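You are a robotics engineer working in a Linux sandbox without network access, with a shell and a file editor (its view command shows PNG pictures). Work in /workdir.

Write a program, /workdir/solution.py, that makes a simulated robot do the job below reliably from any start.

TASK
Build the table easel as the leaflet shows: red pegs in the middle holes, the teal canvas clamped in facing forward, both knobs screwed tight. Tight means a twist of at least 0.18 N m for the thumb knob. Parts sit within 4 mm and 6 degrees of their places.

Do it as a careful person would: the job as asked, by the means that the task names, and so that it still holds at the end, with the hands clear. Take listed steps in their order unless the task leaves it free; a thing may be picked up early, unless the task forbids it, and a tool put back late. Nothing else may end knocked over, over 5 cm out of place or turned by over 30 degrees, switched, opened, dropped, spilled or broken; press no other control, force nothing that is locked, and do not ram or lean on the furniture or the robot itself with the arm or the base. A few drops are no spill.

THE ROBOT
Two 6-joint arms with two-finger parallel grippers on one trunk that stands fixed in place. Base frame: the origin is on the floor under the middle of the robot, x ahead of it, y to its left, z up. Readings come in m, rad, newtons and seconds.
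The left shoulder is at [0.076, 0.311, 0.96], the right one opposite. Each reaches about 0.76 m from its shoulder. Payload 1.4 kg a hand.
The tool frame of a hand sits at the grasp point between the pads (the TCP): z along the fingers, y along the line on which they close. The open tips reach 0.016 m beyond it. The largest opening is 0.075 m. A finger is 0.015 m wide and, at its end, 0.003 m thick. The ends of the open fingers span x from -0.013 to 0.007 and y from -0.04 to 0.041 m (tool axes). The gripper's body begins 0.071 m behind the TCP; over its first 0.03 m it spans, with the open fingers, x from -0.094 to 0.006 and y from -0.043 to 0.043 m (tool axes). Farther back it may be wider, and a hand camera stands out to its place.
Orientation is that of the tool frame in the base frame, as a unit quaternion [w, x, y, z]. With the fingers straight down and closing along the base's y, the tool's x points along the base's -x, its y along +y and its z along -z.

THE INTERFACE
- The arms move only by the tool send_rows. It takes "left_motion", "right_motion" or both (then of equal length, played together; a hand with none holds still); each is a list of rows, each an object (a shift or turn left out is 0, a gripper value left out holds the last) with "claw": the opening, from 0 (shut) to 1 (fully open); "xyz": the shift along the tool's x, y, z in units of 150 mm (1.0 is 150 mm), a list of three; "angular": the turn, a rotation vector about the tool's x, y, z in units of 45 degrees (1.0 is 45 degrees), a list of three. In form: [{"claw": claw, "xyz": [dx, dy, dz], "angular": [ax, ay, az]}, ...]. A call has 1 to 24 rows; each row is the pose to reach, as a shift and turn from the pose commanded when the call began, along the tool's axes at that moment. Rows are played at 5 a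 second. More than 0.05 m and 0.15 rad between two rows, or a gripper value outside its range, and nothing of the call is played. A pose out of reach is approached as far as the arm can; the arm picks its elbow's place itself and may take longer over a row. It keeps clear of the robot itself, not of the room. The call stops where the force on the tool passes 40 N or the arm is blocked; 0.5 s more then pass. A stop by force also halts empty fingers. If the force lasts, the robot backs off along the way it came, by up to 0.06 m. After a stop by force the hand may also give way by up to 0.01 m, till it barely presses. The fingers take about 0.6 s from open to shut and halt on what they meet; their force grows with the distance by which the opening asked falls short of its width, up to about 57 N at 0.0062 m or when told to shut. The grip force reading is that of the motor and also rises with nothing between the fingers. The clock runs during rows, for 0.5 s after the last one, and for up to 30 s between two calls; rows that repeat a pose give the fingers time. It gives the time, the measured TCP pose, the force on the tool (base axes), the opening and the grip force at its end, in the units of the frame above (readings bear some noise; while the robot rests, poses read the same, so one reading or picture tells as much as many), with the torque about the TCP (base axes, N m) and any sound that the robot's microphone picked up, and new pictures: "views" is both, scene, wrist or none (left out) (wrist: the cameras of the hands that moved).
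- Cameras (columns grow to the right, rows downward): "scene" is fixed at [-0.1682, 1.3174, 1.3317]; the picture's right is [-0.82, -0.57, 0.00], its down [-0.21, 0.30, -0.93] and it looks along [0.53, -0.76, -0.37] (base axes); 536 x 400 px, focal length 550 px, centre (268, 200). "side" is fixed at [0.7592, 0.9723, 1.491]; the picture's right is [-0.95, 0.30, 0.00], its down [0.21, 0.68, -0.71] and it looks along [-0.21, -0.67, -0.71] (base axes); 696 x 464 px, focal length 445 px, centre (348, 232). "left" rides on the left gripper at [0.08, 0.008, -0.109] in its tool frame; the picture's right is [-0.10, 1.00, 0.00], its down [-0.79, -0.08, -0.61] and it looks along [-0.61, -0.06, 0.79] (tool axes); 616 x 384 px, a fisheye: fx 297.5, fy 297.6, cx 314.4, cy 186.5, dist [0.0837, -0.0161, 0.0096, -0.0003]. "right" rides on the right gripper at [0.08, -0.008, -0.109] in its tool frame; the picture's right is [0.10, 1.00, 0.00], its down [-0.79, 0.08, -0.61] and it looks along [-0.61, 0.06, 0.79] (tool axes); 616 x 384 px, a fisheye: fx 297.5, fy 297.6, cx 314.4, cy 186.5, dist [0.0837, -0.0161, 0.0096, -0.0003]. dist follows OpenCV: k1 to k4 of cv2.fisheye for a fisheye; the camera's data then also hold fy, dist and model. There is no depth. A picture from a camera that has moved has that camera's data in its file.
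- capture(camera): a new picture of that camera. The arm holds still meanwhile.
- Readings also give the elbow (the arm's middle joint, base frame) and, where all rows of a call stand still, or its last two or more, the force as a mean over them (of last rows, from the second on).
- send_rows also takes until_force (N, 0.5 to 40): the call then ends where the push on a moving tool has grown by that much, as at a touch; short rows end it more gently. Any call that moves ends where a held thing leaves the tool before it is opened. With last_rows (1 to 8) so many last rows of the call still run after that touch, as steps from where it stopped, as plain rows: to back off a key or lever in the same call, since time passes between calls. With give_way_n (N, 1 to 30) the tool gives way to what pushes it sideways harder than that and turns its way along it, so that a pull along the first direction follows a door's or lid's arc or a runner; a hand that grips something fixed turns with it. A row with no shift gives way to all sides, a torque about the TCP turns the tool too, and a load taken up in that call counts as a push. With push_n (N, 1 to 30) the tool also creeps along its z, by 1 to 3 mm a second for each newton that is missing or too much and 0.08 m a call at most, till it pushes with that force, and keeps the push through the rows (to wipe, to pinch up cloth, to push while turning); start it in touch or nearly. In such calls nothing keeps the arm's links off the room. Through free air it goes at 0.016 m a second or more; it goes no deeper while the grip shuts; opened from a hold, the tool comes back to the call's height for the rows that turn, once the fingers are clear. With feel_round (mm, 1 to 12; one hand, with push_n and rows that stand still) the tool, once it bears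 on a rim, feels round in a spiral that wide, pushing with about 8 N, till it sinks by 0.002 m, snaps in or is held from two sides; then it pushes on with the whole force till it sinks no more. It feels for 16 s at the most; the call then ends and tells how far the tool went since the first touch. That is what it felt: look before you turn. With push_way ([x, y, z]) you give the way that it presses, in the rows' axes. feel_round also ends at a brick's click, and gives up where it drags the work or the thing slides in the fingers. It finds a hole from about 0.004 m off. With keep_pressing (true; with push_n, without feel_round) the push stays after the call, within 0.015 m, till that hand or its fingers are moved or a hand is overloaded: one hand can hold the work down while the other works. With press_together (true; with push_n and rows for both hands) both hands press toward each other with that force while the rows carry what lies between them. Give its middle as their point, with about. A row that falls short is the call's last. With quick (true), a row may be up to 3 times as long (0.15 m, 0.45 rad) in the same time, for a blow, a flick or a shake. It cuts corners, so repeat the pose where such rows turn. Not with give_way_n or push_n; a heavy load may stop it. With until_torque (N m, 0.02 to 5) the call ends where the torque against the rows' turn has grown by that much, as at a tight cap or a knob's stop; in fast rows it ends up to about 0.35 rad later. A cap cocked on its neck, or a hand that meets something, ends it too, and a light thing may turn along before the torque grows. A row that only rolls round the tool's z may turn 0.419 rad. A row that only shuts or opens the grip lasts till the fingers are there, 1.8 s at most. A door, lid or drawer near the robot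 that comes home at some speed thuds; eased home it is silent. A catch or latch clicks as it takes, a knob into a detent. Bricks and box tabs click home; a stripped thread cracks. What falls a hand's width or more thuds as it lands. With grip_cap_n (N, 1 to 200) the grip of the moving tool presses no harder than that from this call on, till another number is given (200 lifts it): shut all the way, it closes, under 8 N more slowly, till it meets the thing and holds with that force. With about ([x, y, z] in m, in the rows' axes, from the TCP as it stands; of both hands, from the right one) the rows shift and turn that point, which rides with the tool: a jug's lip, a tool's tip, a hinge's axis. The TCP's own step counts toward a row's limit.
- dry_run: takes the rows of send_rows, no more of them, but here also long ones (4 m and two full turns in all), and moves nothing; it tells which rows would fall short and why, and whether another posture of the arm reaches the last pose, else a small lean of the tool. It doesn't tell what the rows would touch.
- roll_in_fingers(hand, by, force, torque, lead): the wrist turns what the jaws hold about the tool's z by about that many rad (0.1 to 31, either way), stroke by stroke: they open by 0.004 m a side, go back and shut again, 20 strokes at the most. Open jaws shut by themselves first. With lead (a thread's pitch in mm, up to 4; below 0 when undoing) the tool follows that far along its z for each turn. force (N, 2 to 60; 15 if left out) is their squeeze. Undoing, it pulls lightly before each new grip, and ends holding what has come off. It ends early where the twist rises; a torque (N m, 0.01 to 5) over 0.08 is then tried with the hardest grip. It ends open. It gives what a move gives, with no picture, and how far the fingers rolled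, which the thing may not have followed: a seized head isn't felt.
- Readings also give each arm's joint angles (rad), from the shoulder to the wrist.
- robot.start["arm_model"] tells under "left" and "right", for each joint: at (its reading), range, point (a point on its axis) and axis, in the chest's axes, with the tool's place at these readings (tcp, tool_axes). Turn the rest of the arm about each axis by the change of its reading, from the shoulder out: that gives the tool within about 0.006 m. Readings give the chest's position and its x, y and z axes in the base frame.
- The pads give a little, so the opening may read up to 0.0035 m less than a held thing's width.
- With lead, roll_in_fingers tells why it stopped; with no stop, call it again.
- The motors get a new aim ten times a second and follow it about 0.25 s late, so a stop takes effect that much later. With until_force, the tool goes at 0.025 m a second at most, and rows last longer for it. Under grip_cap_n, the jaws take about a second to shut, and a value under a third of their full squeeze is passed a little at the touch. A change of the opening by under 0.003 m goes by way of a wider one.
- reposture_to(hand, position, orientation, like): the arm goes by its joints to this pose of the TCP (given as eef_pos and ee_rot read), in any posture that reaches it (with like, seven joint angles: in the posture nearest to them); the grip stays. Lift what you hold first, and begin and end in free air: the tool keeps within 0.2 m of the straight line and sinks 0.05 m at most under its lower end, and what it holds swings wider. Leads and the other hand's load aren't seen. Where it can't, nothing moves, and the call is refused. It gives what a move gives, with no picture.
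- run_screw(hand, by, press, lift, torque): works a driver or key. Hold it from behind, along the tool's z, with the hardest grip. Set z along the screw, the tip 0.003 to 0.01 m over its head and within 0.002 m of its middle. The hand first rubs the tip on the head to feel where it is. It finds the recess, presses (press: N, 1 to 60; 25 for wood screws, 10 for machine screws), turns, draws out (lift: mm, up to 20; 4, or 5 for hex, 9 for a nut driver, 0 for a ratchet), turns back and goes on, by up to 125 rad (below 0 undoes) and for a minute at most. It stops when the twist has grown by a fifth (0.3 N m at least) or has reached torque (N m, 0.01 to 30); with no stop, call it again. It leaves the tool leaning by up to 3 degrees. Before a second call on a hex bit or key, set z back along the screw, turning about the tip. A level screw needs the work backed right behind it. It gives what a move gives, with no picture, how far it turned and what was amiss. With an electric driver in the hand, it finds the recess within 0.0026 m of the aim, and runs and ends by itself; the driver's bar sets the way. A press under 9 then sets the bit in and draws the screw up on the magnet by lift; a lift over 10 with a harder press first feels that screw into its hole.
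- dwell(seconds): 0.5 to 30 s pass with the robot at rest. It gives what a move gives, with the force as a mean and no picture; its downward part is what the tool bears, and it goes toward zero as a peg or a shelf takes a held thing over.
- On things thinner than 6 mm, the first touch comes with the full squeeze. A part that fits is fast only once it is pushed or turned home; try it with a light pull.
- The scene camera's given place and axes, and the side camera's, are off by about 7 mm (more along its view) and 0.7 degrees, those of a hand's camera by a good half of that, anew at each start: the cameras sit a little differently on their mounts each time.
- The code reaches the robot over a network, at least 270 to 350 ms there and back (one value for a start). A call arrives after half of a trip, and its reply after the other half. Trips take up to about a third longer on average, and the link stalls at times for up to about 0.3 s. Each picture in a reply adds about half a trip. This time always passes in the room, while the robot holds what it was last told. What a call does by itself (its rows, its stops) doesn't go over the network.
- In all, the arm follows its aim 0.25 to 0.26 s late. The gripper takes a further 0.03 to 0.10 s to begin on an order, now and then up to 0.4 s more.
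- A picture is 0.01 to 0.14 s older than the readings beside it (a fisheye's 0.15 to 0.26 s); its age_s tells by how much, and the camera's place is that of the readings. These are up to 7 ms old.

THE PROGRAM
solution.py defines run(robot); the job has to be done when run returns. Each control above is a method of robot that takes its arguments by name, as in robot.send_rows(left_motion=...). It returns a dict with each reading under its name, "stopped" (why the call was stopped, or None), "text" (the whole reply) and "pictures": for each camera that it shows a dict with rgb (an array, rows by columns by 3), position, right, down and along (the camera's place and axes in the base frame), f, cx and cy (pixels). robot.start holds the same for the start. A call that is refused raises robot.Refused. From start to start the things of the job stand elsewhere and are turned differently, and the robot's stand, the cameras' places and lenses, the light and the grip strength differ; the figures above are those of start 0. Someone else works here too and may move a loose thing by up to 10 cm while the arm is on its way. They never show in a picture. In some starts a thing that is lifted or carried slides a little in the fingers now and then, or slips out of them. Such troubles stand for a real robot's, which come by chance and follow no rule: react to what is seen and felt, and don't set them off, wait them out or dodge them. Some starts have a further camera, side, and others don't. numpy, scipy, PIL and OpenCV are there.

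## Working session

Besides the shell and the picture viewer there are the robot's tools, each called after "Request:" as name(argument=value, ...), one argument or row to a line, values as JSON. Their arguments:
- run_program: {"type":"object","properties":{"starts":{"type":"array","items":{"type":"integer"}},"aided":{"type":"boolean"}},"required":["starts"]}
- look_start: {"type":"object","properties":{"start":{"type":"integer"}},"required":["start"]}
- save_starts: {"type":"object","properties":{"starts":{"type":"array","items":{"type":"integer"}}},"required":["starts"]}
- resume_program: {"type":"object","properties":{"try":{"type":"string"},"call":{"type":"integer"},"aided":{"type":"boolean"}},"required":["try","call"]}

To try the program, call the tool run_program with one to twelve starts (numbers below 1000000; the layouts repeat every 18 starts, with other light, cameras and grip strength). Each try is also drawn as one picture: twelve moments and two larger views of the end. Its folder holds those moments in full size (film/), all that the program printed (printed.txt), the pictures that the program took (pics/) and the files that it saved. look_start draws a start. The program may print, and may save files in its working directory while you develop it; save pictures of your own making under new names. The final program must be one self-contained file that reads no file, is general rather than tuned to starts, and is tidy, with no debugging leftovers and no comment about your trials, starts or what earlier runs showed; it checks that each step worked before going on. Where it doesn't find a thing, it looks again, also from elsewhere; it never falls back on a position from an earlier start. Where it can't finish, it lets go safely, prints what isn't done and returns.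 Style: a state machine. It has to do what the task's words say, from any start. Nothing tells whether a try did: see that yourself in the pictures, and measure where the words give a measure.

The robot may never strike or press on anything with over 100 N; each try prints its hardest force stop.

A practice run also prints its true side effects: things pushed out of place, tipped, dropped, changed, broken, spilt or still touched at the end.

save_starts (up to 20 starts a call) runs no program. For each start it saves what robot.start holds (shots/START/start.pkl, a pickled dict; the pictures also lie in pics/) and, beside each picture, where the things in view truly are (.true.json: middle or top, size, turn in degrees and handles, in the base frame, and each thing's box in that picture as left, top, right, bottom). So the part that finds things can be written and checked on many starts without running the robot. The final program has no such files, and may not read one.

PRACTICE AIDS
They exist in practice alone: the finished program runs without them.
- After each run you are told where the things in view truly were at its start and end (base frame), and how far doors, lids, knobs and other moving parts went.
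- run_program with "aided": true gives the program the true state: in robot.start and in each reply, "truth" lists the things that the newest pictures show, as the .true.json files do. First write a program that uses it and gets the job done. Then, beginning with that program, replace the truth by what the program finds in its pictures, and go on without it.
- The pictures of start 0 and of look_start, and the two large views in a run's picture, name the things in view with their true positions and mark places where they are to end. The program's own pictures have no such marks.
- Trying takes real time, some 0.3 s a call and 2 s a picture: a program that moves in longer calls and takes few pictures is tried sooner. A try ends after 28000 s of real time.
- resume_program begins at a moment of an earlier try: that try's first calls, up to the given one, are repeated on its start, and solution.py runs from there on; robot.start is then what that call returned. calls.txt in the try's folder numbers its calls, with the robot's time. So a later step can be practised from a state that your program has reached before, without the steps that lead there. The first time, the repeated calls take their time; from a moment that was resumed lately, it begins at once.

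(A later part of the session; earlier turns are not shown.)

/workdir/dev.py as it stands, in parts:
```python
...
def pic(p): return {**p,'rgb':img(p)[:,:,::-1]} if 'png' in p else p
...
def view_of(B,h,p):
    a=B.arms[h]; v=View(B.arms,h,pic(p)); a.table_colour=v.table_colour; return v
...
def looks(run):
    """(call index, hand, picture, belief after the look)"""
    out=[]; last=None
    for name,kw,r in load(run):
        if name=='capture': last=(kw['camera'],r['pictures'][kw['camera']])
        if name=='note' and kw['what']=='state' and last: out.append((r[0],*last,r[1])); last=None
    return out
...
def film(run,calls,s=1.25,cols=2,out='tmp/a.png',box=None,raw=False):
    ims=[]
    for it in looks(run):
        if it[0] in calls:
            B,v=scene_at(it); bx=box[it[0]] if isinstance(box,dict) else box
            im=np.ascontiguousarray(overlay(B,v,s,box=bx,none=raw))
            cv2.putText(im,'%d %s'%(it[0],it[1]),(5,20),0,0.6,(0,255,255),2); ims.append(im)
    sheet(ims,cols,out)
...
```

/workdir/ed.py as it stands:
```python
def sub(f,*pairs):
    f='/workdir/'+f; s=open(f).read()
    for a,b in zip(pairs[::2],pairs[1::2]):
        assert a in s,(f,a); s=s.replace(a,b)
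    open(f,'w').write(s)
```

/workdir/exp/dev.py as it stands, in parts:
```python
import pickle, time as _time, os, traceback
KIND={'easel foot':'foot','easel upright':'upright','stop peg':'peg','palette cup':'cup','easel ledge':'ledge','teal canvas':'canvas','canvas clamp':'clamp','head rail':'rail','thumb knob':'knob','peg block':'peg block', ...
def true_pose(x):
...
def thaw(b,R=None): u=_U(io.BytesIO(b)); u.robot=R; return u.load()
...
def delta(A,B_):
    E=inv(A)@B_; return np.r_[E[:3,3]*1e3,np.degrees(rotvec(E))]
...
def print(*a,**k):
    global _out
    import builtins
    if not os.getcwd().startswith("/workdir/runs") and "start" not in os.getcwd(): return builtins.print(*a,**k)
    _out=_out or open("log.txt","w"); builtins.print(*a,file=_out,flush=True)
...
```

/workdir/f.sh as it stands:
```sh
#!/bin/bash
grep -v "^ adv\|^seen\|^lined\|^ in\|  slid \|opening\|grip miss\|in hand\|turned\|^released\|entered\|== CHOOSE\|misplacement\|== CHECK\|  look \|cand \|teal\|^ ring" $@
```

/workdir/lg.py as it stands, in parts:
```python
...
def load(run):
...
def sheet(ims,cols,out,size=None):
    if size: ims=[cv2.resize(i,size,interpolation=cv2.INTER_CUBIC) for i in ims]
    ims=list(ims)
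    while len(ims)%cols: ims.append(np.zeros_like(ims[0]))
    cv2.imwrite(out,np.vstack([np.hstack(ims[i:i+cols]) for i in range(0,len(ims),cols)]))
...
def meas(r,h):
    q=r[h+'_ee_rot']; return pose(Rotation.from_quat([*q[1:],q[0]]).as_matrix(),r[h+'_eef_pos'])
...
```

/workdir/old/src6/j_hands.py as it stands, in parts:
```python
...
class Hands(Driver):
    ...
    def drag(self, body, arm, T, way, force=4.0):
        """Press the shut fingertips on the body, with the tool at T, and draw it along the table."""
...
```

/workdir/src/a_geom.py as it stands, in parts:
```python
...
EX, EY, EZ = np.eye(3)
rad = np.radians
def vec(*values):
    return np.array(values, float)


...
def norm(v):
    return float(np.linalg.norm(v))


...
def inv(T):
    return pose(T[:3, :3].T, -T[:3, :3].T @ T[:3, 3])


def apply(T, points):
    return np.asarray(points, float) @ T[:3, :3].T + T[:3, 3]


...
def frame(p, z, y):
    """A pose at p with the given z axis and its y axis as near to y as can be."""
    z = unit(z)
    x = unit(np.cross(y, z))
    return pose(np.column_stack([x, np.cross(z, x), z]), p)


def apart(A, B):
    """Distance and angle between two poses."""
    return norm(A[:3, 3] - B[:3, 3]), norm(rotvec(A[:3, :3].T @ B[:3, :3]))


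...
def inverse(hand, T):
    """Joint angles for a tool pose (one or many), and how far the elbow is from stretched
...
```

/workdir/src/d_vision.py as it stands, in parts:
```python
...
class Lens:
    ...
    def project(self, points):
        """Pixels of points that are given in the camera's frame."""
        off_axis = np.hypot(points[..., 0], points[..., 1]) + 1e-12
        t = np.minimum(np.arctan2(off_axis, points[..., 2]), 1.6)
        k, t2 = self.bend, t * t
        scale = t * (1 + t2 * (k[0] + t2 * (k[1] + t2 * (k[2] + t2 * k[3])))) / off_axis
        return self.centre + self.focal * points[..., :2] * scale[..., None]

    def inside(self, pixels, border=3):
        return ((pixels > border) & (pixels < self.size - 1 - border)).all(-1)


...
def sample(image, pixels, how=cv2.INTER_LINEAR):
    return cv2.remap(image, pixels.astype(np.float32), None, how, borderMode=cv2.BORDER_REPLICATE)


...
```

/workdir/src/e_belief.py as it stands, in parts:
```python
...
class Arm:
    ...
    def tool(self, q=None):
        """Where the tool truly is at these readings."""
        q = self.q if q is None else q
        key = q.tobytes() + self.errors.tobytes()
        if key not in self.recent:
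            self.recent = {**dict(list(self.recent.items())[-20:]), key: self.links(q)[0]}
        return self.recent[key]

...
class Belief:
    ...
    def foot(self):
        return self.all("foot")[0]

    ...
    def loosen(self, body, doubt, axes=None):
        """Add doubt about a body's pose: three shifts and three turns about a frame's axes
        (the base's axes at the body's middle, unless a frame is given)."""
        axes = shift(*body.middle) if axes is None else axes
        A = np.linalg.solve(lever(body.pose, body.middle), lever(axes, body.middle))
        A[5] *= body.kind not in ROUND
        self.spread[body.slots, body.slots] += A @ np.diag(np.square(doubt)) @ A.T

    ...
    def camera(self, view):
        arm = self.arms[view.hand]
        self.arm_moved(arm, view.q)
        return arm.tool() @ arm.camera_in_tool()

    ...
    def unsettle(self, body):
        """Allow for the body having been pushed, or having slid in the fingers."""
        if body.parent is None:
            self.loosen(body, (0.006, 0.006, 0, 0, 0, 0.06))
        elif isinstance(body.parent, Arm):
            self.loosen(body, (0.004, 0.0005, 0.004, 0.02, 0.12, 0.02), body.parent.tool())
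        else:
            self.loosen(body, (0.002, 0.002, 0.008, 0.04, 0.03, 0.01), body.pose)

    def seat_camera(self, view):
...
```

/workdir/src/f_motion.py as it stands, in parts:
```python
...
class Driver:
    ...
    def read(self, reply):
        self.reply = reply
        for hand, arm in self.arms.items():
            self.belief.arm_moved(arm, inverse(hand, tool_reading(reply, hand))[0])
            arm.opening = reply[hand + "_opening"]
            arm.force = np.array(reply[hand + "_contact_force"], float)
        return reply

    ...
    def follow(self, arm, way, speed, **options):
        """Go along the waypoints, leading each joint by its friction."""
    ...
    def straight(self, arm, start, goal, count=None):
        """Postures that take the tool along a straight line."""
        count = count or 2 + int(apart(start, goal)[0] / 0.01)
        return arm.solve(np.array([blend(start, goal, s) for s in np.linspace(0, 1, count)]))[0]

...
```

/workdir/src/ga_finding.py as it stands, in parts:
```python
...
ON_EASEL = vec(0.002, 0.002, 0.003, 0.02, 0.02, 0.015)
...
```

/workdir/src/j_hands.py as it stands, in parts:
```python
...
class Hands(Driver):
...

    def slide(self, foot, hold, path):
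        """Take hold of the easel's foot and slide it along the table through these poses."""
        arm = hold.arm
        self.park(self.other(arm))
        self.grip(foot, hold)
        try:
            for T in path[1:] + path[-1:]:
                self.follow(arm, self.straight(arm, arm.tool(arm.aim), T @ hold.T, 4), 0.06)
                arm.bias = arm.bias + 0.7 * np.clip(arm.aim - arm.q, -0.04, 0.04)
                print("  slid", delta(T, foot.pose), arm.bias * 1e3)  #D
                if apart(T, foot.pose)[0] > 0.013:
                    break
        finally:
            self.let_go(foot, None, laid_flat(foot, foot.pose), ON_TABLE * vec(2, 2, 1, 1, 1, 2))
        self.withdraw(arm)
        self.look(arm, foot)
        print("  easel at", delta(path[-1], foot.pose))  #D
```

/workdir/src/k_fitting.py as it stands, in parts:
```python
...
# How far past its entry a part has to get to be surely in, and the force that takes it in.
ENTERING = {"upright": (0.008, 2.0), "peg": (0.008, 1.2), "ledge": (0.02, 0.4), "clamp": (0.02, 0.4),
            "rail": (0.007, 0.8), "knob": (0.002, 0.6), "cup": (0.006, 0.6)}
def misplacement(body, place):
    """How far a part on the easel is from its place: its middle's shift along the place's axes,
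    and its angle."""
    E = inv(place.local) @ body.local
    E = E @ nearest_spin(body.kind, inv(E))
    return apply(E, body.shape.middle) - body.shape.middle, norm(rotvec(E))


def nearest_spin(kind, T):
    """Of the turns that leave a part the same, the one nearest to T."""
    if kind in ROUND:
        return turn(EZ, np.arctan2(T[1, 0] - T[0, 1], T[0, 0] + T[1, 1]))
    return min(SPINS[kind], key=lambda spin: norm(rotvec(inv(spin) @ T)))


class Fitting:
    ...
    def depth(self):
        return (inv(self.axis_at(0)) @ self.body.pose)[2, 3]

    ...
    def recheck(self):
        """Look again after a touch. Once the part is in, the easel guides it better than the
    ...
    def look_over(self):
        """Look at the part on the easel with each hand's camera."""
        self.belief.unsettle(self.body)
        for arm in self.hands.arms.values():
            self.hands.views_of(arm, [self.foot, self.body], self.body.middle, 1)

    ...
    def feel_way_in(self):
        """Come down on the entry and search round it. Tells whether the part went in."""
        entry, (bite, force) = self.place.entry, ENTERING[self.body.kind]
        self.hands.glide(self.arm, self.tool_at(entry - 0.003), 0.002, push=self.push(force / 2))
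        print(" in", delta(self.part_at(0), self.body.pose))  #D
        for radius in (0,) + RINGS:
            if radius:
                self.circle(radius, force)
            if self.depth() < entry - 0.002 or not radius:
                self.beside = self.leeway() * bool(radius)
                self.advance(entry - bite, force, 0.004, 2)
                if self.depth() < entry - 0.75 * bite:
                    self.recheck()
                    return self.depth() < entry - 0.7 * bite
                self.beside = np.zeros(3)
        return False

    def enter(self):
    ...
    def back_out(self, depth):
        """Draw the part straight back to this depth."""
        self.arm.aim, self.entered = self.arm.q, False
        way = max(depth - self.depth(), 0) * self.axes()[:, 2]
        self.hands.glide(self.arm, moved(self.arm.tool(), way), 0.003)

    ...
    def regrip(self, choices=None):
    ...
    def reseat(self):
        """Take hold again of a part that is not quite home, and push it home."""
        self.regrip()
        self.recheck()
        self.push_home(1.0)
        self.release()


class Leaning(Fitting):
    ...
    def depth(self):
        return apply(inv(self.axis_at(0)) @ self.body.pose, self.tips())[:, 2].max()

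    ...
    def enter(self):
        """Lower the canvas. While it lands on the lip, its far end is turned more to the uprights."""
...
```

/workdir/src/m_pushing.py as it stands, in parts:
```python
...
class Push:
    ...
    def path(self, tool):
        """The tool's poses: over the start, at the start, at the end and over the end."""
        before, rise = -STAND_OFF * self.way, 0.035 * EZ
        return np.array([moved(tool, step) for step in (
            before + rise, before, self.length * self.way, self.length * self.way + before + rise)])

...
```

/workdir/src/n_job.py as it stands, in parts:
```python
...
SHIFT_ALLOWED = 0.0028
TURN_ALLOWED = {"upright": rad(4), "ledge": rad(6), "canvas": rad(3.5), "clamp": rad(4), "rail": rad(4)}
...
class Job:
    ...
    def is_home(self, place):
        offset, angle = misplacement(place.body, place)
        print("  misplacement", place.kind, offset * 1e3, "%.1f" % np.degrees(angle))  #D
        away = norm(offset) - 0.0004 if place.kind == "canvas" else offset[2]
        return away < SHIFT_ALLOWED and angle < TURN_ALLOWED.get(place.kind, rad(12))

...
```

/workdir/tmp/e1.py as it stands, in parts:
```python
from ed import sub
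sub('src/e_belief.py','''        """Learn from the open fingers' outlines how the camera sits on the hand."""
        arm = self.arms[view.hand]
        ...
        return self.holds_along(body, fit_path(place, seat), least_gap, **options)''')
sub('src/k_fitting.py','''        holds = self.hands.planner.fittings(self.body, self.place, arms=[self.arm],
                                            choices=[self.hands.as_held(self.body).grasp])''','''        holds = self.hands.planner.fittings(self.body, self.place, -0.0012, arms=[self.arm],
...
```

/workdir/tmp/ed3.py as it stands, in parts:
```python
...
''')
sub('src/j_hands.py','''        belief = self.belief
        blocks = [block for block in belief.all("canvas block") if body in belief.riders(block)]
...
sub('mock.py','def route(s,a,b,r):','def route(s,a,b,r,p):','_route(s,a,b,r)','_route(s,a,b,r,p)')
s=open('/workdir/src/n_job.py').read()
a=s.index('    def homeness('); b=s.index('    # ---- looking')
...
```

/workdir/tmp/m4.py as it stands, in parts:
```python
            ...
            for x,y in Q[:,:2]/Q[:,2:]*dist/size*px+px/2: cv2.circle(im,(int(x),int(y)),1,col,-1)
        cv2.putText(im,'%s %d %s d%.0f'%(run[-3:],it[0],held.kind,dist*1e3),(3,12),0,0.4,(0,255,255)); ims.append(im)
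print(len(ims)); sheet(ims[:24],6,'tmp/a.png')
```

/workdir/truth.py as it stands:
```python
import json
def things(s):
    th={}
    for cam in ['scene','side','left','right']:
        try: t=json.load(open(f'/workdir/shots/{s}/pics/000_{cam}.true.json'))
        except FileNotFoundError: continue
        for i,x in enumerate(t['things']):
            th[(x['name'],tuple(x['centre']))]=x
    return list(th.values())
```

```bash
cd /workdir && cat > tmp/e2.py <<'E'
from ed import sub
sub('src/e_belief.py','''        """Allow for the body having been pushed, or having slid in the fingers."""
''','''        """Allow for the body having been pushed, or having slid in the fingers. An upright
        can only rock in its mortise or go with the foot."""
''','''        else:
            self.loosen(body, (0.002, 0.002, 0.008, 0.04, 0.03, 0.01), body.pose)''','''        elif body.kind == "upright":
            self.unsettle(body.parent)
            self.loosen(body, (0, 0, 0.0004, 0.012, 0.012, 0.005), body.pose)
        else:
            self.loosen(body, (0.002, 0.002, 0.008, 0.04, 0.03, 0.01), body.pose)''')
sub('src/k_fitting.py','''        self.belief.unsettle(self.body)
        for arm in self.hands''','''        self.belief.loosen(self.body, ON_EASEL, self.body.pose)
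        for arm in self.hands''',
'''"ledge": (0.02, 0.4), "clamp": (0.02, 0.4),''','''"ledge": (0.036, 0.4), "clamp": (0.036, 0.4),''',
'''                if self.depth() < entry - 0.75 * bite:
''','''                if self.depth() < entry - min(0.75 * bite, 0.012):
''',
'''        """Take hold again of a part that is not quite home, and push it home."""
        self.regrip()
        self.recheck()
''','''        """Take hold again of a part that is not quite home, and push it home; a peg in the
        wrong hole comes out first."""
        astray = is_astray(self.body, self.place)
        self.regrip()
        if astray:
            self.back_out(self.clear)
            self.enter()
        self.recheck()
''','''def nearest_spin(kind, T):''','''def is_astray(body, place):
    return body.kind == "peg" and norm(misplacement(body, place)[0][:2]) > 0.012


def nearest_spin(kind, T):''')
sub('src/n_job.py','''        return away < SHIFT_ALLOWED and angle < TURN_ALLOWED.get(place.kind, rad(12))''','''        return away < SHIFT_ALLOWED and angle < TURN_ALLOWED.get(place.kind, rad(12)) and not is_astray(place.body, place)''')
E
PYTHONPATH=$PYTHONPATH:/workdir python3 tmp/e2.py; awk '/== SWEEP ledge/,0' runs/022_start121/log.txt | ./f.sh | cut -c1-160 | head -50; echo ------; awk '/== SWEEP ledge/,0' runs/022_start126/log.txt | ./f.sh | cut -c1-160 | head -60; grep -n "Trouble" -B6 -A3 tmp/dry9.txt
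```

```text
== SWEEP ledge 4 call 360 t 930 cpu 198
  far []
== FETCH ledge 4 call 360 t 930 cpu 198
  fetch ledge 0.47 False
Trouble while trying to pick up the next part: no hand can bring the ledge to its place
   at unblock:3362 < fetch:3341
== RECOVER ledge 4 call 360 t 930 cpu 199
== FETCH ledge 4 call 360 t 930 cpu 199
  fetch ledge 0.47 False
== ARRANGE ledge 4 call 360 t 930 cpu 200
   way 11 [ 497.7  149.0] -176 2 []
  slide left 32 11 of 11
  easel at [  -2.7   -3.3    0.0    0.0   -0.0   -0.4]
== FETCH ledge 4 call 383 t 1009 cpu 227
  fetch ledge 0.89 True
  take ledge 1.25 left 110 skew 0 
== FIT ledge 4 call 391 t 1027 cpu 229
== SWEEP canvas 5 call 436 t 1123 cpu 236
  far []
== FETCH canvas 5 call 436 t 1123 cpu 237
  fetch canvas 0.75 False
== ARRANGE canvas 5 call 436 t 1123 cpu 239
   way 16 [ 452.9  287.7] -26 2 []
  slide left 50 16 of 16
  easel at [  75.1 -120.7    0.1   -0.0    0.0  -95.1]
== FETCH canvas 5 call 454 t 1193 cpu 266
  fetch canvas 0.78 False
== ARRANGE canvas 5 call 454 t 1193 cpu 268
   way 11 [ 468.6  296.4] -31 2 []
  slide left 30 11 of 11
  easel at [  61.7 -121.3    0.1   -0.0    0.0  -75.2]
== FETCH canvas 5 call 466 t 1246 cpu 299
  fetch canvas 0.77 False
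== ARRANGE canvas 5 call 466 t 1246 cpu 301
   way 9 [ 460.0  280.7] -26 2 []
  slide left 50 9 of 9
  easel at [  55.7 -111.4    0.1   -0.0    0.0  -75.3]
== FETCH canvas 5 call 477 t 1295 cpu 328
  fetch canvas 0.76 False
== ARRANGE canvas 5 call 477 t 1295 cpu 330
   way 10 [ 461.6  291.2] -31 2 []
  slide left 50 10 of 10
  easel at [  73.9 -116.1    0.1   -0.0    0.0  -65.0]
== FETCH canvas 5 call 488 t 1344 cpu 358
  fetch canvas 0.75 False
== ARRANGE canvas 5 call 488 t 1344 cpu 360
   way 10 [ 464.9  288.6] -26 2 []
  slide left 50 10 of 10
  easel at [  65.5 -122.0    0.1   -0.0    0.0  -65.0]
== FETCH canvas 5 call 500 t 1397 cpu 390
------
== SWEEP ledge 4 call 300 t 764 cpu 173
  far []
== FETCH ledge 4 call 300 t 764 cpu 173
  fetch ledge 0.90 False
Trouble while trying to pick up the next part: no hand can bring the ledge to its place
   at unblock:3362 < fetch:3341
== RECOVER ledge 4 call 300 t 764 cpu 175
== FETCH ledge 4 call 300 t 764 cpu 175
  fetch ledge 0.90 False
== ARRANGE ledge 4 call 300 t 764 cpu 175
   way 14 [ 524.5  201.2] 111 2 []
  slide left 9 9 of 14
  easel at [  -0.7    2.7    0.1    0.0   -0.0   -1.1]
  slide left 49 6 of 6
  easel at [  -1.2   -4.6    0.0    0.0   -0.0   -1.5]
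== FETCH ledge 4 call 338 t 878 cpu 206
  fetch ledge 0.82 True
  take ledge 1.03 left 110 skew 0 
== FIT ledge 4 call 347 t 899 cpu 208
== SWEEP canvas 5 call 387 t 988 cpu 216
  far []
== FETCH canvas 5 call 387 t 988 cpu 216
  fetch canvas 0.69 False
== ARRANGE canvas 5 call 387 t 988 cpu 218
   way 12 [ 544.1  336.1] -1 2 []
  slide left 49 11 of 12
  easel at [  -2.6   -7.1    0.0   -0.0    0.0   -0.1]
  slide left 9 2 of 2
  easel at [  -3.6   -6.8    0.1    0.0   -0.0   -1.0]
== FETCH canvas 5 call 423 t 1101 cpu 252
  fetch canvas 0.73 True
  take canvas 1.01 left 13 skew 16 
== FIT canvas 5 call 434 t 1134 cpu 261
== SWEEP clamp 6 call 453 t 1173 cpu 268
  far []
== FETCH clamp 6 call 453 t 1173 cpu 268
  fetch clamp 0.95 False
  take clamp 1.11 right 58 skew 0 [ 442.2   65.2  740.0]
== FETCH clamp 6 call 470 t 1219 cpu 274
  fetch clamp 0.95 False
  take clamp 1.31 left 85 skew 0 
== FIT clamp 6 call 481 t 1250 cpu 277
== SWEEP rail 7 call 513 t 1320 cpu 284
  far []
== FETCH rail 7 call 513 t 1320 cpu 284
  fetch rail 0.98 False
  take rail 1.37 left 15 skew 0 
== FIT rail 7 call 524 t 1350 cpu 286
== SWEEP knob 8 call 549 t 1406 cpu 292
  far []
== FETCH knob 8 call 549 t 1406 cpu 292
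  fetch knob 0.99 False
  take knob 1.18 right 9 skew 0 [ 521.3 -110.7  740.0]
== FETCH knob 8 call 566 t 1452 cpu 299
  fetch knob 0.99 False
  take knob 1.38 left 9 skew 0 
  moved? knob (np.float64(11.956668394656644), np.float64(16.08)) (np.float64(0.004377510352793617), np.float64(44.41999999999999)) [ 468.7  -88.1  740.0]
Trouble while trying to pick up the next part: the knob has been moved
   at confirm:2277 < grip:2289 < pick:2320 < pick:3315 < take:3294 < fetch:3339
== RECOVER knob 8 call 570 t 1469 cpu 301
178-  slid [   0.1    0.3    0.0    0.0   -0.0   -0.0] [  -2.3  -11.9    9.1   -9.1    7.0    4.9]
179-  slid [  -1.7    0.2    1.6   -0.4    0.5    0.1] [  -0.7   -3.6    2.7   -2.7    2.1    1.5]
180-  easel at [  -1.4    0.4    0.0    0.0    0.0    0.1]
181-== CHOOSE ledge 4 call 152 t 440 cpu 92
182-== FETCH ledge 4 call 152 t 440 cpu 92
183-  fetch ledge 0.88 True
184:Trouble while trying to pick up the next part: no hand can bring the ledge to its place
185-   at unblock:312 < fetch:291
186-== RECOVER ledge 4 call 152 t 440 cpu 93
187-== CHOOSE ledge 4 call 152 t 440 cpu 93
```

```bash
cd /workdir && awk '/== ARRANGE canvas/,0' runs/022_start121/log.txt | grep -v "  look\|misplacement\|CHOOSE" | cut -c1-160 | head -42; grep -c "== ARRANGE" runs/022_start121/log.txt; tail -n 12 runs/022_start121/log.txt | cut -c1-150; sed -n 1,170p src/i_stand.py
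```

```text
== ARRANGE canvas 5 call 436 t 1123 cpu 239
   way 16 [ 452.9  287.7] -26 2 []
  slide left 50 16 of 16
  grip miss [   0.1   -0.6   -0.4   -0.1   -0.1   -0.1]
  opening 27.6
  slid [  -4.8   -4.6    0.6   -0.3    0.1    0.5] [  -9.9    2.0    9.2  -11.6   -5.6    8.3]
  slid [  -4.0   -2.1    1.7    0.1    0.1    1.0] [ -13.8    6.9    7.4   -6.9   -9.4   -1.0]
  slid [  -0.1    2.0    2.1    0.6    0.1   -0.1] [ -15.1    7.9    5.1    1.4   -4.7   -1.9]
  slid [   2.4    1.7    2.5    0.8    0.2   -0.9] [ -17.2    9.6   -3.6   16.1    5.1    6.6]
  slid [   9.6    7.2    1.6    0.4    0.0   -2.7] [ -12.9   10.7   -1.0   15.5   24.9   26.5]
  slid [  16.1    9.2    1.5    0.4   -0.1   -3.4] [  -0.1    8.7    5.7   18.1   45.8   47.3]
  easel at [  75.1 -120.7    0.1   -0.0    0.0  -95.1]
== FETCH canvas 5 call 454 t 1193 cpu 266
  fetch canvas 0.78 False
== ARRANGE canvas 5 call 454 t 1193 cpu 268
   way 11 [ 468.6  296.4] -31 2 []
  slide left 30 11 of 11
  grip miss [  -1.3    0.2   -0.6   -0.0   -0.4    0.2]
  opening 28.0
  slid [   8.6   -0.4    1.7    1.1    0.1   -3.0] [   3.0   -3.1    7.0    1.6   24.0   24.9]
  slid [  13.2   -2.5    2.0    0.9    0.2   -3.5] [  12.3   -0.9    8.5    4.6   48.0   49.4]
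  easel at [  61.7 -121.3    0.1   -0.0    0.0  -75.2]
== FETCH canvas 5 call 466 t 1246 cpu 299
  fetch canvas 0.77 False
== ARRANGE canvas 5 call 466 t 1246 cpu 301
   way 9 [ 460.0  280.7] -26 2 []
  slide left 50 9 of 9
  grip miss [  -1.1   -1.4    0.8    0.1   -0.4   -0.1]
  opening 28.0
  slid [  16.9    2.0   -1.0   -0.6   -0.1   -4.2] [   6.6    0.8    1.4    4.5   27.7   29.9]
  easel at [  55.7 -111.4    0.1   -0.0    0.0  -75.3]
== FETCH canvas 5 call 477 t 1295 cpu 328
  fetch canvas 0.76 False
== ARRANGE canvas 5 call 477 t 1295 cpu 330
   way 10 [ 461.6  291.2] -31 2 []
  slide left 50 10 of 10
  grip miss [  -0.9   -0.3    0.8    0.1   -0.2    0.1]
  opening 27.9
  slid [  15.3    1.7   -1.8   -0.9   -0.0   -3.9] [   6.9   -1.3    5.5    4.8   26.1   27.0]
  easel at [  73.9 -116.1    0.1   -0.0    0.0  -65.0]
== FETCH canvas 5 call 488 t 1344 cpu 358
  fetch canvas 0.75 False
14
  slid [  -2.0   -1.2   -0.1   -0.1    0.4   -0.2] [  15.9   -1.8   -2.5  -11.3   37.1   47.9]
  look l 603 foo 0.72/150 lea 0.79/136 led 0.84/85 upr 0.63/20 peg 0.11/9
  easel at [  -1.9   -4.3   -0.0   -0.0    0.0   -1.7]
== CHOOSE canvas 5 call 603 t 1821 cpu 624
== LEAVE canvas 5 call 603 t 1821 cpu 624
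  misplacement upright [  -1.4   -0.5   -0.3] 0.4
  misplacement upright [   0.2    1.4    0.2] 0.7
  misplacement peg [  -0.2   -0.5   -0.6] 2.2
  misplacement peg [  -0.5   -0.7   -0.2] 0.8
  misplacement ledge [   0.4    1.4   -1.0] 4.3
Not done: canvas, clamp, rail, knob, knob, cup, cup
end: t 1830 done 5 of 12 cpu 625 rss 299
from h_plans import *

# ---------------------------------------------------------------- where the easel should stand

STAND_STEP, STAND_TURN = 0.015, rad(10)
RADII, YAWS = np.arange(0.24, 0.80, 0.02), np.arange(37) * STAND_TURN


def stands_before(arm):
    """Poses of the foot straight ahead of the arm, at each of the radii and yaws."""
    x, y, _ = arm_base(arm.hand)
    return np.array([flat(x + r, y, TABLE_Z, yaw) for r in RADII for yaw in YAWS])


def stand_index(arm, x, y, yaw):
    """Where among those radii and yaws a stand lies, as the arm sees it."""
    dx, dy = x - arm_base(arm.hand)[0], y - arm_base(arm.hand)[1]
    return [(np.hypot(dx, dy) - RADII[0]) / 0.02, (yaw - np.arctan2(dy, dx)) % (2 * np.pi) / STAND_TURN]


class Reach:
    """How well each arm reaches a place of the easel with its tools, wherever the easel stands.
    An arm's zone is the room that has to stay free for picking the part up."""

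    def __init__(self, tools, zones):
        self.zones = zones
        self.tables = {arm: np.maximum(fitting_worth(arm, its, stands_before(arm)), -0.2).reshape(len(RADII), -1)
                       for arm, its in tools.items() if its}

    def at(self, stands):
        worth = np.full(stands.x.shape, -0.2)
        for arm, table in self.tables.items():
            index = stand_index(arm, stands.x, stands.y, stands.yaw)
            blocked = stands.touching(self.zones[arm]) if self.zones.get(arm) else 0
            worth = np.maximum(worth, ndimage.map_coordinates(table, index, order=1, cval=-0.2) - 0.5 * blocked)
        return worth.ravel()


def can_hold(arm, easel, feet, tools, margin):
    """For each pose of the foot and each of these tools on it, whether the arm gets there with
    its links clear of the easel, which is given as (shape, pose on the foot)."""
    Q, spare = arm.solve(feet[:, None] @ tools)
    good = spare > 0.07 + 3 * margin
    T = feet[np.nonzero(good)[0]]
    balls = (link_balls(*arm.links(Q[good])[1:]) - T[:, None, :3, 3]) @ T[:, :3, :3]
    needed = LINK_RADIUS + TRAVEL_GAP + margin
    good[good] = np.all([shape.gap(apply(inv(local), balls), 2 * needed).min(1) > needed
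                         for shape, local in easel], axis=0)
    return good


def easel_parts(belief, foot):
    return [(b.shape, inv(foot.pose) @ b.pose) for b in belief.bodies if b is foot or b.parent is foot]


class Stands:
    """A lattice of poses of the easel on the table, with the cheapest way to slide it to each."""

    def __init__(self, belief, foot):
        (x, y), yaw = foot.pose[:2, 3], yaw_of(foot.pose)
        axes = [at + STAND_STEP * np.arange(min(round((low - at) / STAND_STEP), 0),
                                            max(round((high - at) / STAND_STEP), 0) + 1)
                for at, low, high in ((x, 0.30, 0.62), (y, -0.1, 0.55))]
        self.x, self.y, self.yaw = np.meshgrid(*axes, yaw + np.arange(36) * STAND_TURN, indexing="ij")
        self.start = np.argmin(np.hypot(self.x - x, self.y - y) + np.abs(self.yaw - yaw))
        self.easel = easel_parts(belief, foot)
        points = np.vstack([apply(local, shape.probes) for shape, local in self.easel])
        self.points, self.tall = thinned(points[:, :2]), thinned(points[points[:, 2] > 0.04, :2])
        self.others = [b for b in belief.bodies if b is not foot and b.parent is None]
        fixed, loose = (self.clearance(placed_as(b for b in self.others if (b.kind in FIXED) == which),
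                                       self.x, self.y, self.yaw) for which in (True, False))
        ends = self.placed(oblong(0.226, 0.205, 0)[:, :2], self.x, self.y, self.yaw)
        self.overhang = belief.table.depth(np.stack([*ends, np.full(ends[0].shape, TABLE_Z)], -1)).max(-1)
        self.room = np.minimum(fixed, loose)
        toll = (1 + 6 * np.clip(1 - self.room / 0.025, 0, 1) ** 2 + 40 * (loose < 0.005)
                + 60 * np.maximum(self.overhang, 0))
        allowed = ((fixed > min(0.008, fixed.flat[self.start] - 0.003))
                   & (self.overhang < max(0.04, self.overhang.flat[self.start] + 0.005)))
        holds = self.holds(belief.arms.values())
        self.cost, self.before = dijkstra(self.graph(toll + 3 / (1 + holds.sum(-1)), allowed, holds),
                                          indices=self.start, return_predecessors=True)

    @staticmethod
    def placed(points, x, y, yaw):
        cos, sin = np.cos(yaw)[..., None], np.sin(yaw)[..., None]
        return (x[..., None] + cos * points[:, 0] - sin * points[:, 1],
                y[..., None] + sin * points[:, 0] + cos * points[:, 1])

    def clearance(self, placed, x, y, yaw, tall=False):
        grid, points = clearance_map(placed), self.tall if tall else self.points
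        return np.array([clearance_at(grid, *self.placed(points, *row)).min(-1) for row in zip(x, y, yaw)])

    def touching(self, placed):
        """At which stands the easel comes near these placed shapes."""
        return np.minimum(*(self.clearance([(shape, T) for shape, T in placed if (lowest(shape, T[None]) > 0.045) == tall],
                                           self.x, self.y, self.yaw, tall) for tall in (False, True))) < 0.012

    def holds(self, arms):
        """For each stand, which of the holds on the foot an arm can have there."""
        standing = shift(0, 0, TABLE_Z)
        easel = [(shape, standing @ local) for shape, local in self.easel]
        tools = np.array([g.T for g in GRASPS["foot"] if hand_gaps(
            np.array(pick_path(standing)) @ g.T, opening_for(g.width, 0.007), easel, True).min() > 0.003])
        free = clearance_at(clearance_map(placed_as(b for b in self.others if b.kind in FIXED)),
                            *self.placed(tools[:, :2, 3], self.x, self.y, self.yaw)) > 0.04
        holds = []
        for arm in arms:
            table = can_hold(arm, self.easel, stands_before(arm), tools, 0.008)
            r, yaw = np.round(stand_index(arm, self.x, self.y, self.yaw)).astype(int)
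            holds.append(table[np.clip(r, 0, len(RADII) - 1) * len(YAWS) + yaw] & free)
        return np.concatenate(holds, -1)

    def graph(self, toll, allowed, holds):
        index = np.arange(toll.size).reshape(toll.shape)
        holds = np.packbits(holds, -1).reshape(toll.size, -1)
        holds[self.start] = 255
        edges = []
        for step in itertools.product((-1, 0, 1), repeat=3):
            a, b = index.ravel(), np.roll(index, step, (0, 1, 2)).ravel()
            length = np.hypot(np.hypot(self.x.flat[a] - self.x.flat[b], self.y.flat[a] - self.y.flat[b]),
                              0.12 * STAND_TURN * step[2])
            use = allowed.flat[a] & allowed.flat[b] & (length < 0.05) & (a != b) & (holds[a] & holds[b]).any(1)
            edges.append((a[use], b[use], (length * (toll.flat[a] + toll.flat[b]) / 2)[use]))
        a, b, cost = map(np.concatenate, zip(*edges))
        return sparse.csr_matrix((cost, (a, b)), (toll.size,) * 2)

    def ways(self, reaches, shunned, keep_out):
        """The ways to stands that suit the first of the places to come; first those that suit
        the longest run of them. Stands near the shunned poses or the placed shapes are left out."""
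        x, y, yaw = self.x.ravel(), self.y.ravel(), self.yaw.ravel()
        worth = np.array([reach.at(self) for reach in reaches])
        run = np.cumprod(np.clip(worth / 0.55, 0, 1), axis=0)
        merit = (3 * run[0] + 0.6 * (run * worth).sum(0) - 0.5 * self.cost - 1.2 * np.abs(y - 0.15)
                 - 50 * np.maximum(self.overhang.ravel() + 0.005, 0)
                 - 40 * np.maximum(0.02 - self.room.ravel(), 0))
        merit[(worth[0] < 0.3) | (self.overhang.ravel() > 0.02)] = -np.inf
        merit[self.touching(keep_out).ravel()] = -np.inf
        while True:
            for T in shunned:
                merit[(np.hypot(x - T[0, 3], y - T[1, 3]) < 0.035) & (np.abs(wrap(yaw - yaw_of(T))) < 0.3)] = -np.inf
            nodes = [int(np.argmax(merit))]
            if not np.isfinite(merit[nodes[0]]):
                return
            while nodes[0] != self.start:
                nodes.insert(0, self.before[nodes[0]])
            way = np.column_stack([x[nodes], y[nodes], np.unwrap(yaw[nodes])])
            way[1:-1] = (way[:-2] + 2 * way[1:-1] + way[2:]) / 4
            way = [flat(a, b, TABLE_Z, c) for a, b, c in way]
            shunned = way[-1:]
            yield way

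    def in_the_way(self, way):
        """The loose parts that the easel would run into."""
        x, y, yaw = np.array([[(T[0, 3], T[1, 3], yaw_of(T))] for T in way[1:] + way[-1:]]).transpose(2, 0, 1)
        return [body for body in self.others
                if body.kind not in FIXED and self.clearance(placed_as([body]), x, y, yaw).min() < 0.004]


def sliding_hold(planner, foot, path, ignored=()):
    """The hold on the foot that takes it farthest along the path, and how many poses that is;
    None if there is none."""
    rest = planner.belief.placed([foot, *ignored])
    easel, path, found = easel_parts(planner.belief, foot), np.array(path), []
    for hold in planner.picks(foot, foot.pose, ignored=ignored):
        gaps = Room(hold.arm, hold.opening(0.007), rest).gaps(hold.arm.solve(path @ hold.T)[0], True)
        good = can_hold(hold.arm, easel, path, hold.T[None], 0.0)[:, 0] & (gaps > 0.008)
        count = int(np.cumprod(good[1:]).sum()) + 1
        if count > 1:
            found.append((count * (1 + (count == len(path))) + 4 * hold.worth, hold, count))
    return max(found, key=lambda item: item[0])[1:] if found else None
```

```bash
cd /workdir && export OMP_NUM_THREADS=1 OPENBLAS_NUM_THREADS=1; cat > tmp/m6.py <<'E'
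exec(open('/workdir/dev.py').read())
run='022_start121'
lg=load(run); calls=[x for x in lg if x[0]!='note']
for k in range(436,480):
    nm,kw,r=calls[k]
    if nm=='capture': print(k,'capture',[(x['name'][:12],x['centre'][:2],x['yaw']) for x in r.get('truth',[]) if x['name'] in('easel foot','canvas block')]); continue
    t=r['text']
    print(k,nm,np.degrees(inverse('left',meas(r,'left'))[0]),np.array(r['left_contact_force']),np.array(r['left_wrist_torque'])*10,re.findall(r'leant[^\n]*|heard[^\n]*',t))
film(run,[453,454,465,466],s=1.1)
E
python3 tmp/m6.py; cat tmp/dryA.out tmp/dryB.out
```

```text
436 capture [('easel foot', [0.503, 0.15], -175.0), ('canvas block', [0.615, -0.118], -90.0)]
437 send_rows [ -36.9    4.7  126.4   13.8   37.2   30.6] [   1.0   -0.2   -0.6] [  -0.1    0.0   -0.3] []
438 send_rows [ -36.9    4.7  126.4   13.8   37.2   30.6] [   0.4   -0.4   -1.0] [  -0.2    0.1   -0.2] []
439 send_rows [   3.0   26.2  119.4   31.2  -42.9  -83.9] [  -0.8    0.4    0.0] [  -0.1    0.3    0.1] []
440 capture [('easel foot', [0.503, 0.15], -175.0), ('canvas block', [0.615, -0.118], -90.0)]
441 send_rows [   2.4   29.5  121.3   25.8  -42.9  -83.5] [   0.8    0.1    0.3] [  -0.2   -0.1   -0.2] []
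442 capture [('easel foot', [0.503, 0.15], -175.0), ('canvas block', [0.615, -0.118], -90.0)]
443 send_rows [   2.5   32.5  122.5   21.6  -43.3  -82.9] [  -1.3   -0.8   -0.1] [   0.2   -0.1    0.2] []
444 send_rows [   2.6   32.6  122.4   21.6  -43.5  -82.9] [   0.2   -0.6   -1.0] [   0.3    0.8    0.1] []
445 send_rows [  -0.5   25.4  136.2    2.5  -41.0  -65.1] [   3.5    2.7   -1.4] [  -2.4    3.1   -1.0] []
446 send_rows [  -7.1   20.3  148.8  -18.6  -35.2  -44.1] [   3.2    3.8    0.7] [  -3.5    1.9   -1.5] []
447 send_rows [ -15.3   19.5  155.1  -33.7  -26.2  -26.8] [   1.9    4.8    2.9] [  -2.1    4.9   -2.7] []
448 send_rows [ -23.7   20.2  157.3  -42.4  -14.7  -12.2] [   0.4    6.4    6.8] [  -5.0    3.7   -4.3] []
449 send_rows [ -31.5   21.5  155.0  -43.2   -3.6   -0.3] [  -3.2    6.5    9.1] [  -3.1    0.8   -5.5] []
450 send_rows [ -36.9   22.9  151.7  -41.4    6.7   10.1] [  -2.3    2.4    4.3] [  -0.8    0.5   -7.0] []
451 send_rows [ -37.0   22.8  151.6  -41.3    6.7   10.1] [  -1.6    2.8    2.6] [  -2.2   -2.5   -5.9] []
452 send_rows [ -37.0   22.9  151.7  -41.2    8.7   11.7] [  -1.5    0.3    1.2] [   0.0   -0.5   -0.3] []
453 send_rows [ -36.9    9.1  149.8  -25.8    8.6   11.5] [   0.3   -0.5   -1.8] [  -0.3   -0.1   -0.2] []
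454 capture [('easel foot', [0.476, 0.144], -121.0), ('canvas block', [0.615, -0.118], -90.0)]
455 send_rows [   2.9   18.7  136.1  -16.5  -21.5  -20.7] [  -1.9   -1.1    0.8] [   0.0    0.3    0.2] []
456 capture [('easel foot', [0.476, 0.144], -121.0), ('canvas block', [0.615, -0.118], -90.0)]
457 send_rows [   3.2   24.5  136.5  -22.0  -21.9  -21.8] [   0.0    0.1    0.2] [  -0.2   -0.1    0.2] []
458 capture [('easel foot', [0.476, 0.144], -121.0), ('canvas block', [0.615, -0.118], -90.0)]
459 send_rows [   3.2   28.2  137.2  -26.7  -22.4  -21.9] [   0.5    0.1    1.5] [  -0.3    0.2   -0.1] []
460 send_rows [   3.4   28.2  137.2  -26.6  -22.5  -21.8] [  -0.6   -0.5    0.9] [  -0.6    0.2    0.7] []
461 send_rows [   2.4   25.3  145.3  -35.1  -17.0  -14.6] [   2.3   -0.3   -1.9] [   0.2    0.6   -3.4] []
462 send_rows [  -0.1   22.5  152.0  -41.0   -8.7   -5.7] [   2.2   -2.7   -2.4] [   3.8   -0.5   -6.0] []
463 send_rows [  -0.1   22.6  152.0  -41.2   -8.8   -5.6] [   1.2   -1.0    0.6] [   2.4   -0.3   -5.8] []
464 send_rows [   0.4   22.6  152.1  -41.3   -6.2   -3.4] [   0.0    0.6   -0.9] [   0.3   -0.3   -0.3] []
465 send_rows [   2.9   10.7  161.9  -38.8   -7.9   -5.0] [   1.6   -0.8   -1.4] [   0.1   -0.4    0.2] []
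466 capture [('easel foot', [0.467, 0.158], -106.0)]
467 send_rows [ -43.1   14.6  144.7  -22.6   20.5   24.4] [  -0.3   -0.1    1.2] [   0.2    0.1   -0.1] []
468 capture [('easel foot', [0.467, 0.158], -106.0), ('canvas block', [0.615, -0.118], -90.0)]
469 send_rows [ -43.2   19.9  145.4  -28.8   20.3   24.8] [  -0.9   -0.1    0.0] [   0.1   -0.2    0.4] []
470 capture [('easel foot', [0.467, 0.158], -106.0), ('canvas block', [0.615, -0.118], -90.0)]
471 send_rows [ -43.5   24.8  145.7  -34.5   20.6   25.2] [  -0.4   -0.9   -0.6] [  -0.4   -0.2   -0.1] []
472 send_rows [ -43.6   24.8  145.6  -34.3   20.8   25.3] [   0.5   -1.1    0.1] [   0.5    0.0    0.9] []
473 send_rows [ -44.9   26.5  140.0  -27.6   24.7   31.0] [  -1.1    1.3    1.9] [   0.8    1.7   -4.9] []
474 send_rows [ -44.9   26.5  140.0  -27.6   24.7   31.0] [   0.1   -0.6    0.1] [   0.2   -3.2   -2.6] []
475 send_rows [ -44.9   26.5  139.9  -27.5   25.4   31.9] [  -1.2   -0.1    0.6] [   0.0    0.2   -0.5] []
476 send_rows [ -44.8   15.7  137.5  -14.1   25.5   32.0] [   0.6    0.6   -1.4] [  -0.2   -0.1   -0.4] []
477 capture [('easel foot', [0.469, 0.154], -101.0), ('canvas block', [0.615, -0.118], -90.0)]
478 send_rows [ -45.4   17.2  139.5  -18.8   24.7   30.3] [  -0.9    1.2    1.3] [   0.1    0.0    0.2] []
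479 capture [('easel foot', [0.469, 0.154], -101.0), ('canvas block', [0.615, -0.118], -90.0)]
0 cpu 193 robot 1274 push 4 slide 2 clear 0 take 18 troubles 0 The easel is built.
9 cpu 205 robot 1374 push 2 slide 6 clear 0 take 18 troubles 1 The easel is built.
```

View /workdir/tmp/a.png

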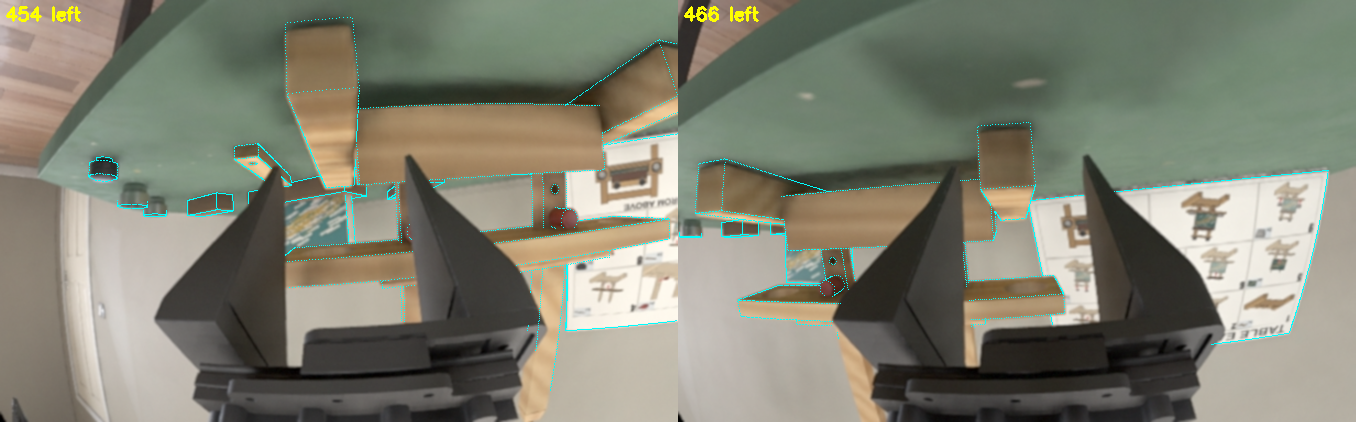

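```bash
cd /workdir && cat > tmp/e3.py <<'E'
from ed import sub
sub('src/j_hands.py','''            for T in path[1:] + path[-1:]:
                self.follow(arm, self.straight(arm, arm.tool(arm.aim), T @ hold.T, 4), 0.06)
                arm.bias = arm.bias + 0.7 * np.clip(arm.aim - arm.q, -0.04, 0.04)
                print("  slid", delta(T, foot.pose), arm.bias * 1e3)  #D
                if apart(T, foot.pose)[0] > 0.013:
                    break
''','''            for T in path[1:] + path[-1:]:
                if not any(self.drag(foot, hold, T) < 0.013 for _ in range(3)):
                    break
''','''    def slide(self, foot, hold, path):''','''    def drag(self, foot, hold, T):
        """Move the held foot toward T, and pull the harder next time the more it lags. Tells the lag."""
        arm = hold.arm
        self.follow(arm, self.straight(arm, arm.tool(arm.aim), T @ hold.T, 4), 0.06)
        arm.bias = arm.bias + 0.7 * np.clip(arm.aim - arm.q, -0.04, 0.04)
        print("  slid", delta(T, foot.pose), arm.bias * 1e3)  #D
        return apart(T, foot.pose)[0]

    def slide(self, foot, hold, path):''')
E
PYTHONPATH=$PYTHONPATH:/workdir python3 tmp/e3.py; grep -v "  look" runs/022_start118/log.txt | cut -c1-150 | sed -n 20,90p
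```

```text
   cand upright 0.77 0.65 256 [ 303.0  560.1  747.0] 95.0
   cand upright 0.80 0.88 241 [ 339.0  564.1  747.0] 95.0
   cand upright 0.80 0.73 238 [ 605.0  587.9  747.0] -85.0
   cand upright 0.78 0.78 243 [ 573.0  583.9  747.0] -85.0
   cand upright 0.78 0.67 254 [ 307.0  560.1  747.0] 95.0
   cand clamp 0.71 0.89 301 [ 388.0   88.0  740.0] 180.0
   cand clamp 0.71 0.65 303 [ 388.0   88.0  740.0] -0.0
   cand clamp 0.58 0.22 284 [ 564.0  -88.0  740.0] 93.0
   cand clamp 0.58 0.19 287 [ 564.0  -88.0  740.0] -87.0
   cand clamp 0.56 0.36 278 [ 596.0   56.0  740.0] 93.0
   cand clamp 0.56 0.33 281 [ 596.0   56.0  740.0] -87.0
   cand clamp 0.55 0.30 277 [ 596.0   96.0  740.0] 87.0
   cand clamp 0.55 0.28 287 [ 596.0   96.0  740.0] -93.0
   cand canvas block 0.88 0.63 266 [ 620.0   76.8  740.0] -88.0
   cand canvas block 0.69 0.49 270 [ 600.0   72.8  740.0] 88.0
   teal 0.33576024
   teal 0.0
   cand rail 0.70 0.92 129 [ 760.0 -108.0  740.0] 26.0
   cand peg block 0.66 0.90 142 [ 562.0  -82.0  740.0] 88.0
   cand peg 0.88 0.91 60 [ 490.3  -41.0  747.0] -60.0
   cand peg 0.88 0.36 65 [ 493.7  -39.0  747.0] 120.0
   cand peg 0.86 0.86 65 [ 366.5  -73.3  747.0] -48.0
   cand peg 0.86 0.41 66 [ 369.5  -70.7  747.0] 132.0
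   cand peg 0.87 0.87 66 [ 366.5  -73.3  747.0] -48.0
   cand peg 0.87 0.42 65 [ 369.5  -70.7  747.0] 132.0
   cand knob 0.89 0.86 66 [ 440.0  -50.0  740.0] 0.0
   cand knob 0.70 0.52 42 [ 700.0  124.0  740.0] 0.0
   cand knob 0.64 0.49 61 [ 540.0   92.0  740.0] 0.0
   cand knob 0.71 0.48 41 [ 700.0  124.0  740.0] 0.0
   cand knob 0.64 0.48 60 [ 540.0   92.0  740.0] 0.0
   cand knob 0.50 0.57 14 [ 692.0   22.0  740.0] 0.0
   cand cup 0.80 0.72 45 [ 536.0   90.0  740.0] 0.0
   cand cup 0.39 0.00 3 [ 692.0   20.0  740.0] 0.0
   cand cup 0.39 0.00 7 [ 692.0   20.0  740.0] -20.0
   cand cup 0.39 0.00 13 [ 692.0   20.0  740.0] -10.0
   cand cup 0.39 0.00 7 [ 692.0   20.0  740.0] 10.0
   cand cup 0.39 0.03 7 [ 692.0   20.0  740.0] 20.0
   cand cup 0.63 0.04 16 [ 690.0   18.0  740.0] 0.0
   cand cup 0.63 0.04 17 [ 690.0   18.0  740.0] -20.0
   cand cup 0.63 0.09 16 [ 690.0   18.0  740.0] -10.0
   cand cup 0.63 0.05 16 [ 690.0   18.0  740.0] 10.0
   cand cup 0.63 0.04 17 [ 690.0   18.0  740.0] 20.0
   cand cup 0.61 0.22 46 [ 692.0   18.0  740.0] 0.0
   cand cup 0.61 0.18 49 [ 692.0   18.0  740.0] -20.0
   cand cup 0.61 0.22 46 [ 692.0   18.0  740.0] -10.0
   cand cup 0.61 0.22 47 [ 692.0   18.0  740.0] 10.0
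   cand cup 0.61 0.20 49 [ 692.0   18.0  740.0] 20.0
Trouble while trying to find all things on the table: not found: cup
   at survey:3177
== RECOVER upright 0 call 56 t 182 cpu 76
== CHOOSE upright 0 call 56 t 182 cpu 76
== SURVEY upright 0 call 56 t 182 cpu 76
Trouble while trying to find all things on the table: attempt to get argmax of an empty sequence
Traceback (most recent call last):
  File "solution.py", line 3097, in run
    state = getattr(self, state.name.lower())()
  File "solution.py", line 3170, in survey
    missing = take_stock(belief, views)
  File "solution.py", line 1578, in take_stock
    belief.table = table_outline(belief, views)
                   ~~~~~~~~~~~~~^^^^^^^^^^^^^^^
  File "solution.py", line 1312, in table_outline
    top = cells[labels == 1 + np.argmax(np.bincount(labels.ravel())[1:])]
                              ~~~~~~~~~^^^^^^^^^^^^^^^^^^^^^^^^^^^^^^^^^
ValueError: attempt to get argmax of an empty sequence

== RECOVER upright 0 call 56 t 182 cpu 76
```

```bash
cd /workdir && export OMP_NUM_THREADS=1 OPENBLAS_NUM_THREADS=1; cat > tmp/m7.py <<'E'
exec(open('/workdir/dev.py').read())
run='022_start118'
lg=load(run); calls=[x for x in lg if x[0]!='note']
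T={}
for nm,kw,r in calls:
    for x in r.get('truth',[]): T[x['name'],tuple(np.round(x['centre'][:2],2))]=x
for x in T.values():
    if x['name'] in('palette cup','thumb knob','canvas block','teal canvas'): print(x['name'],x['centre'],x['yaw'])
L=looks(run); print([it[0] for it in L])
B=thaw(L[-1][3])
for b in B.bodies: print(b.kind,b.middle*1e3)
ims=[]
for k,(nm,kw,r) in enumerate(calls):
    if nm!='capture': continue
    h=kw['camera']; a=B.arms[h]; a.q=inverse(h,meas(r if h+'_ee_rot' in r else [c[2] for c in calls[:k] if h+'_ee_rot' in c[2]][-1],h))[0]
    v=view_of(B,h,r['pictures'][h]); C=B.camera(v); P=vec(0.695,0.07,0.76); c=apply(inv(C),P)
    if c[2]<0.05 or not v.inside(v.project(c),20): continue
    eye=C[:3,3]; dist=norm(P-eye); px=280; size=0.26
    F=frame(eye,P-eye,-EZ); u=(np.arange(px)-px/2+.5)/px*size
    G=np.dstack([*np.meshgrid(u,u),np.full((px,px),dist)])
    im=sample(np.array(pic(r['pictures'][h])['rgb'],np.float32),v.project(apply(inv(C)@F,G)),cv2.INTER_LANCZOS4); im=np.ascontiguousarray((255*(im[:,:,::-1]/255).clip(0,1)**0.7).astype(np.uint8))
    cv2.putText(im,'%d %s d%.0f'%(k,h,dist*1e3),(3,12),0,0.4,(0,255,255)); ims.append(im)
sheet(ims[:20],5,'tmp/a.png')
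E
python3 tmp/m7.py; cat tmp/dryA.out tmp/dryB.out
```

```text
palette cup [0.685, 0.135, 0.754] 105.0
palette cup [0.529, 0.096, 0.754] -116.0
teal canvas [0.615, 0.082, 0.797] -90.0
thumb knob [0.694, 0.031, 0.75] -59.0
thumb knob [0.438, -0.044, 0.75] -27.0
canvas block [0.615, 0.082, 0.753] -90.0
[29, 32, 35, 38, 41, 43, 45, 49, 52, 56]
foot [ 533.8  315.4  769.4]
leaflet [ 750.5  608.1  874.0]
ledge [ 462.4  695.3  750.0]
upright [ 482.0  493.9  747.0]
upright [ 473.7  574.9  746.9]
clamp [ 389.9   83.9  748.6]
canvas block [ 617.6   75.8  753.0]
canvas [ 617.7   75.2  797.0]
rail [ 761.0 -109.5  746.0]
peg block [ 563.5  -81.4  753.0]
peg [ 492.7  -40.4  747.0]
peg [ 369.5  -72.3  747.0]
knob [ 439.9  -50.7  750.0]
knob [ 700.6  123.9  750.0]
cup [ 533.5   90.4  754.0]
0 cpu 193 robot 1274 push 4 slide 2 clear 0 take 18 troubles 0 The easel is built.
9 cpu 205 robot 1374 push 2 slide 6 clear 0 take 18 troubles 1 The easel is built.
```

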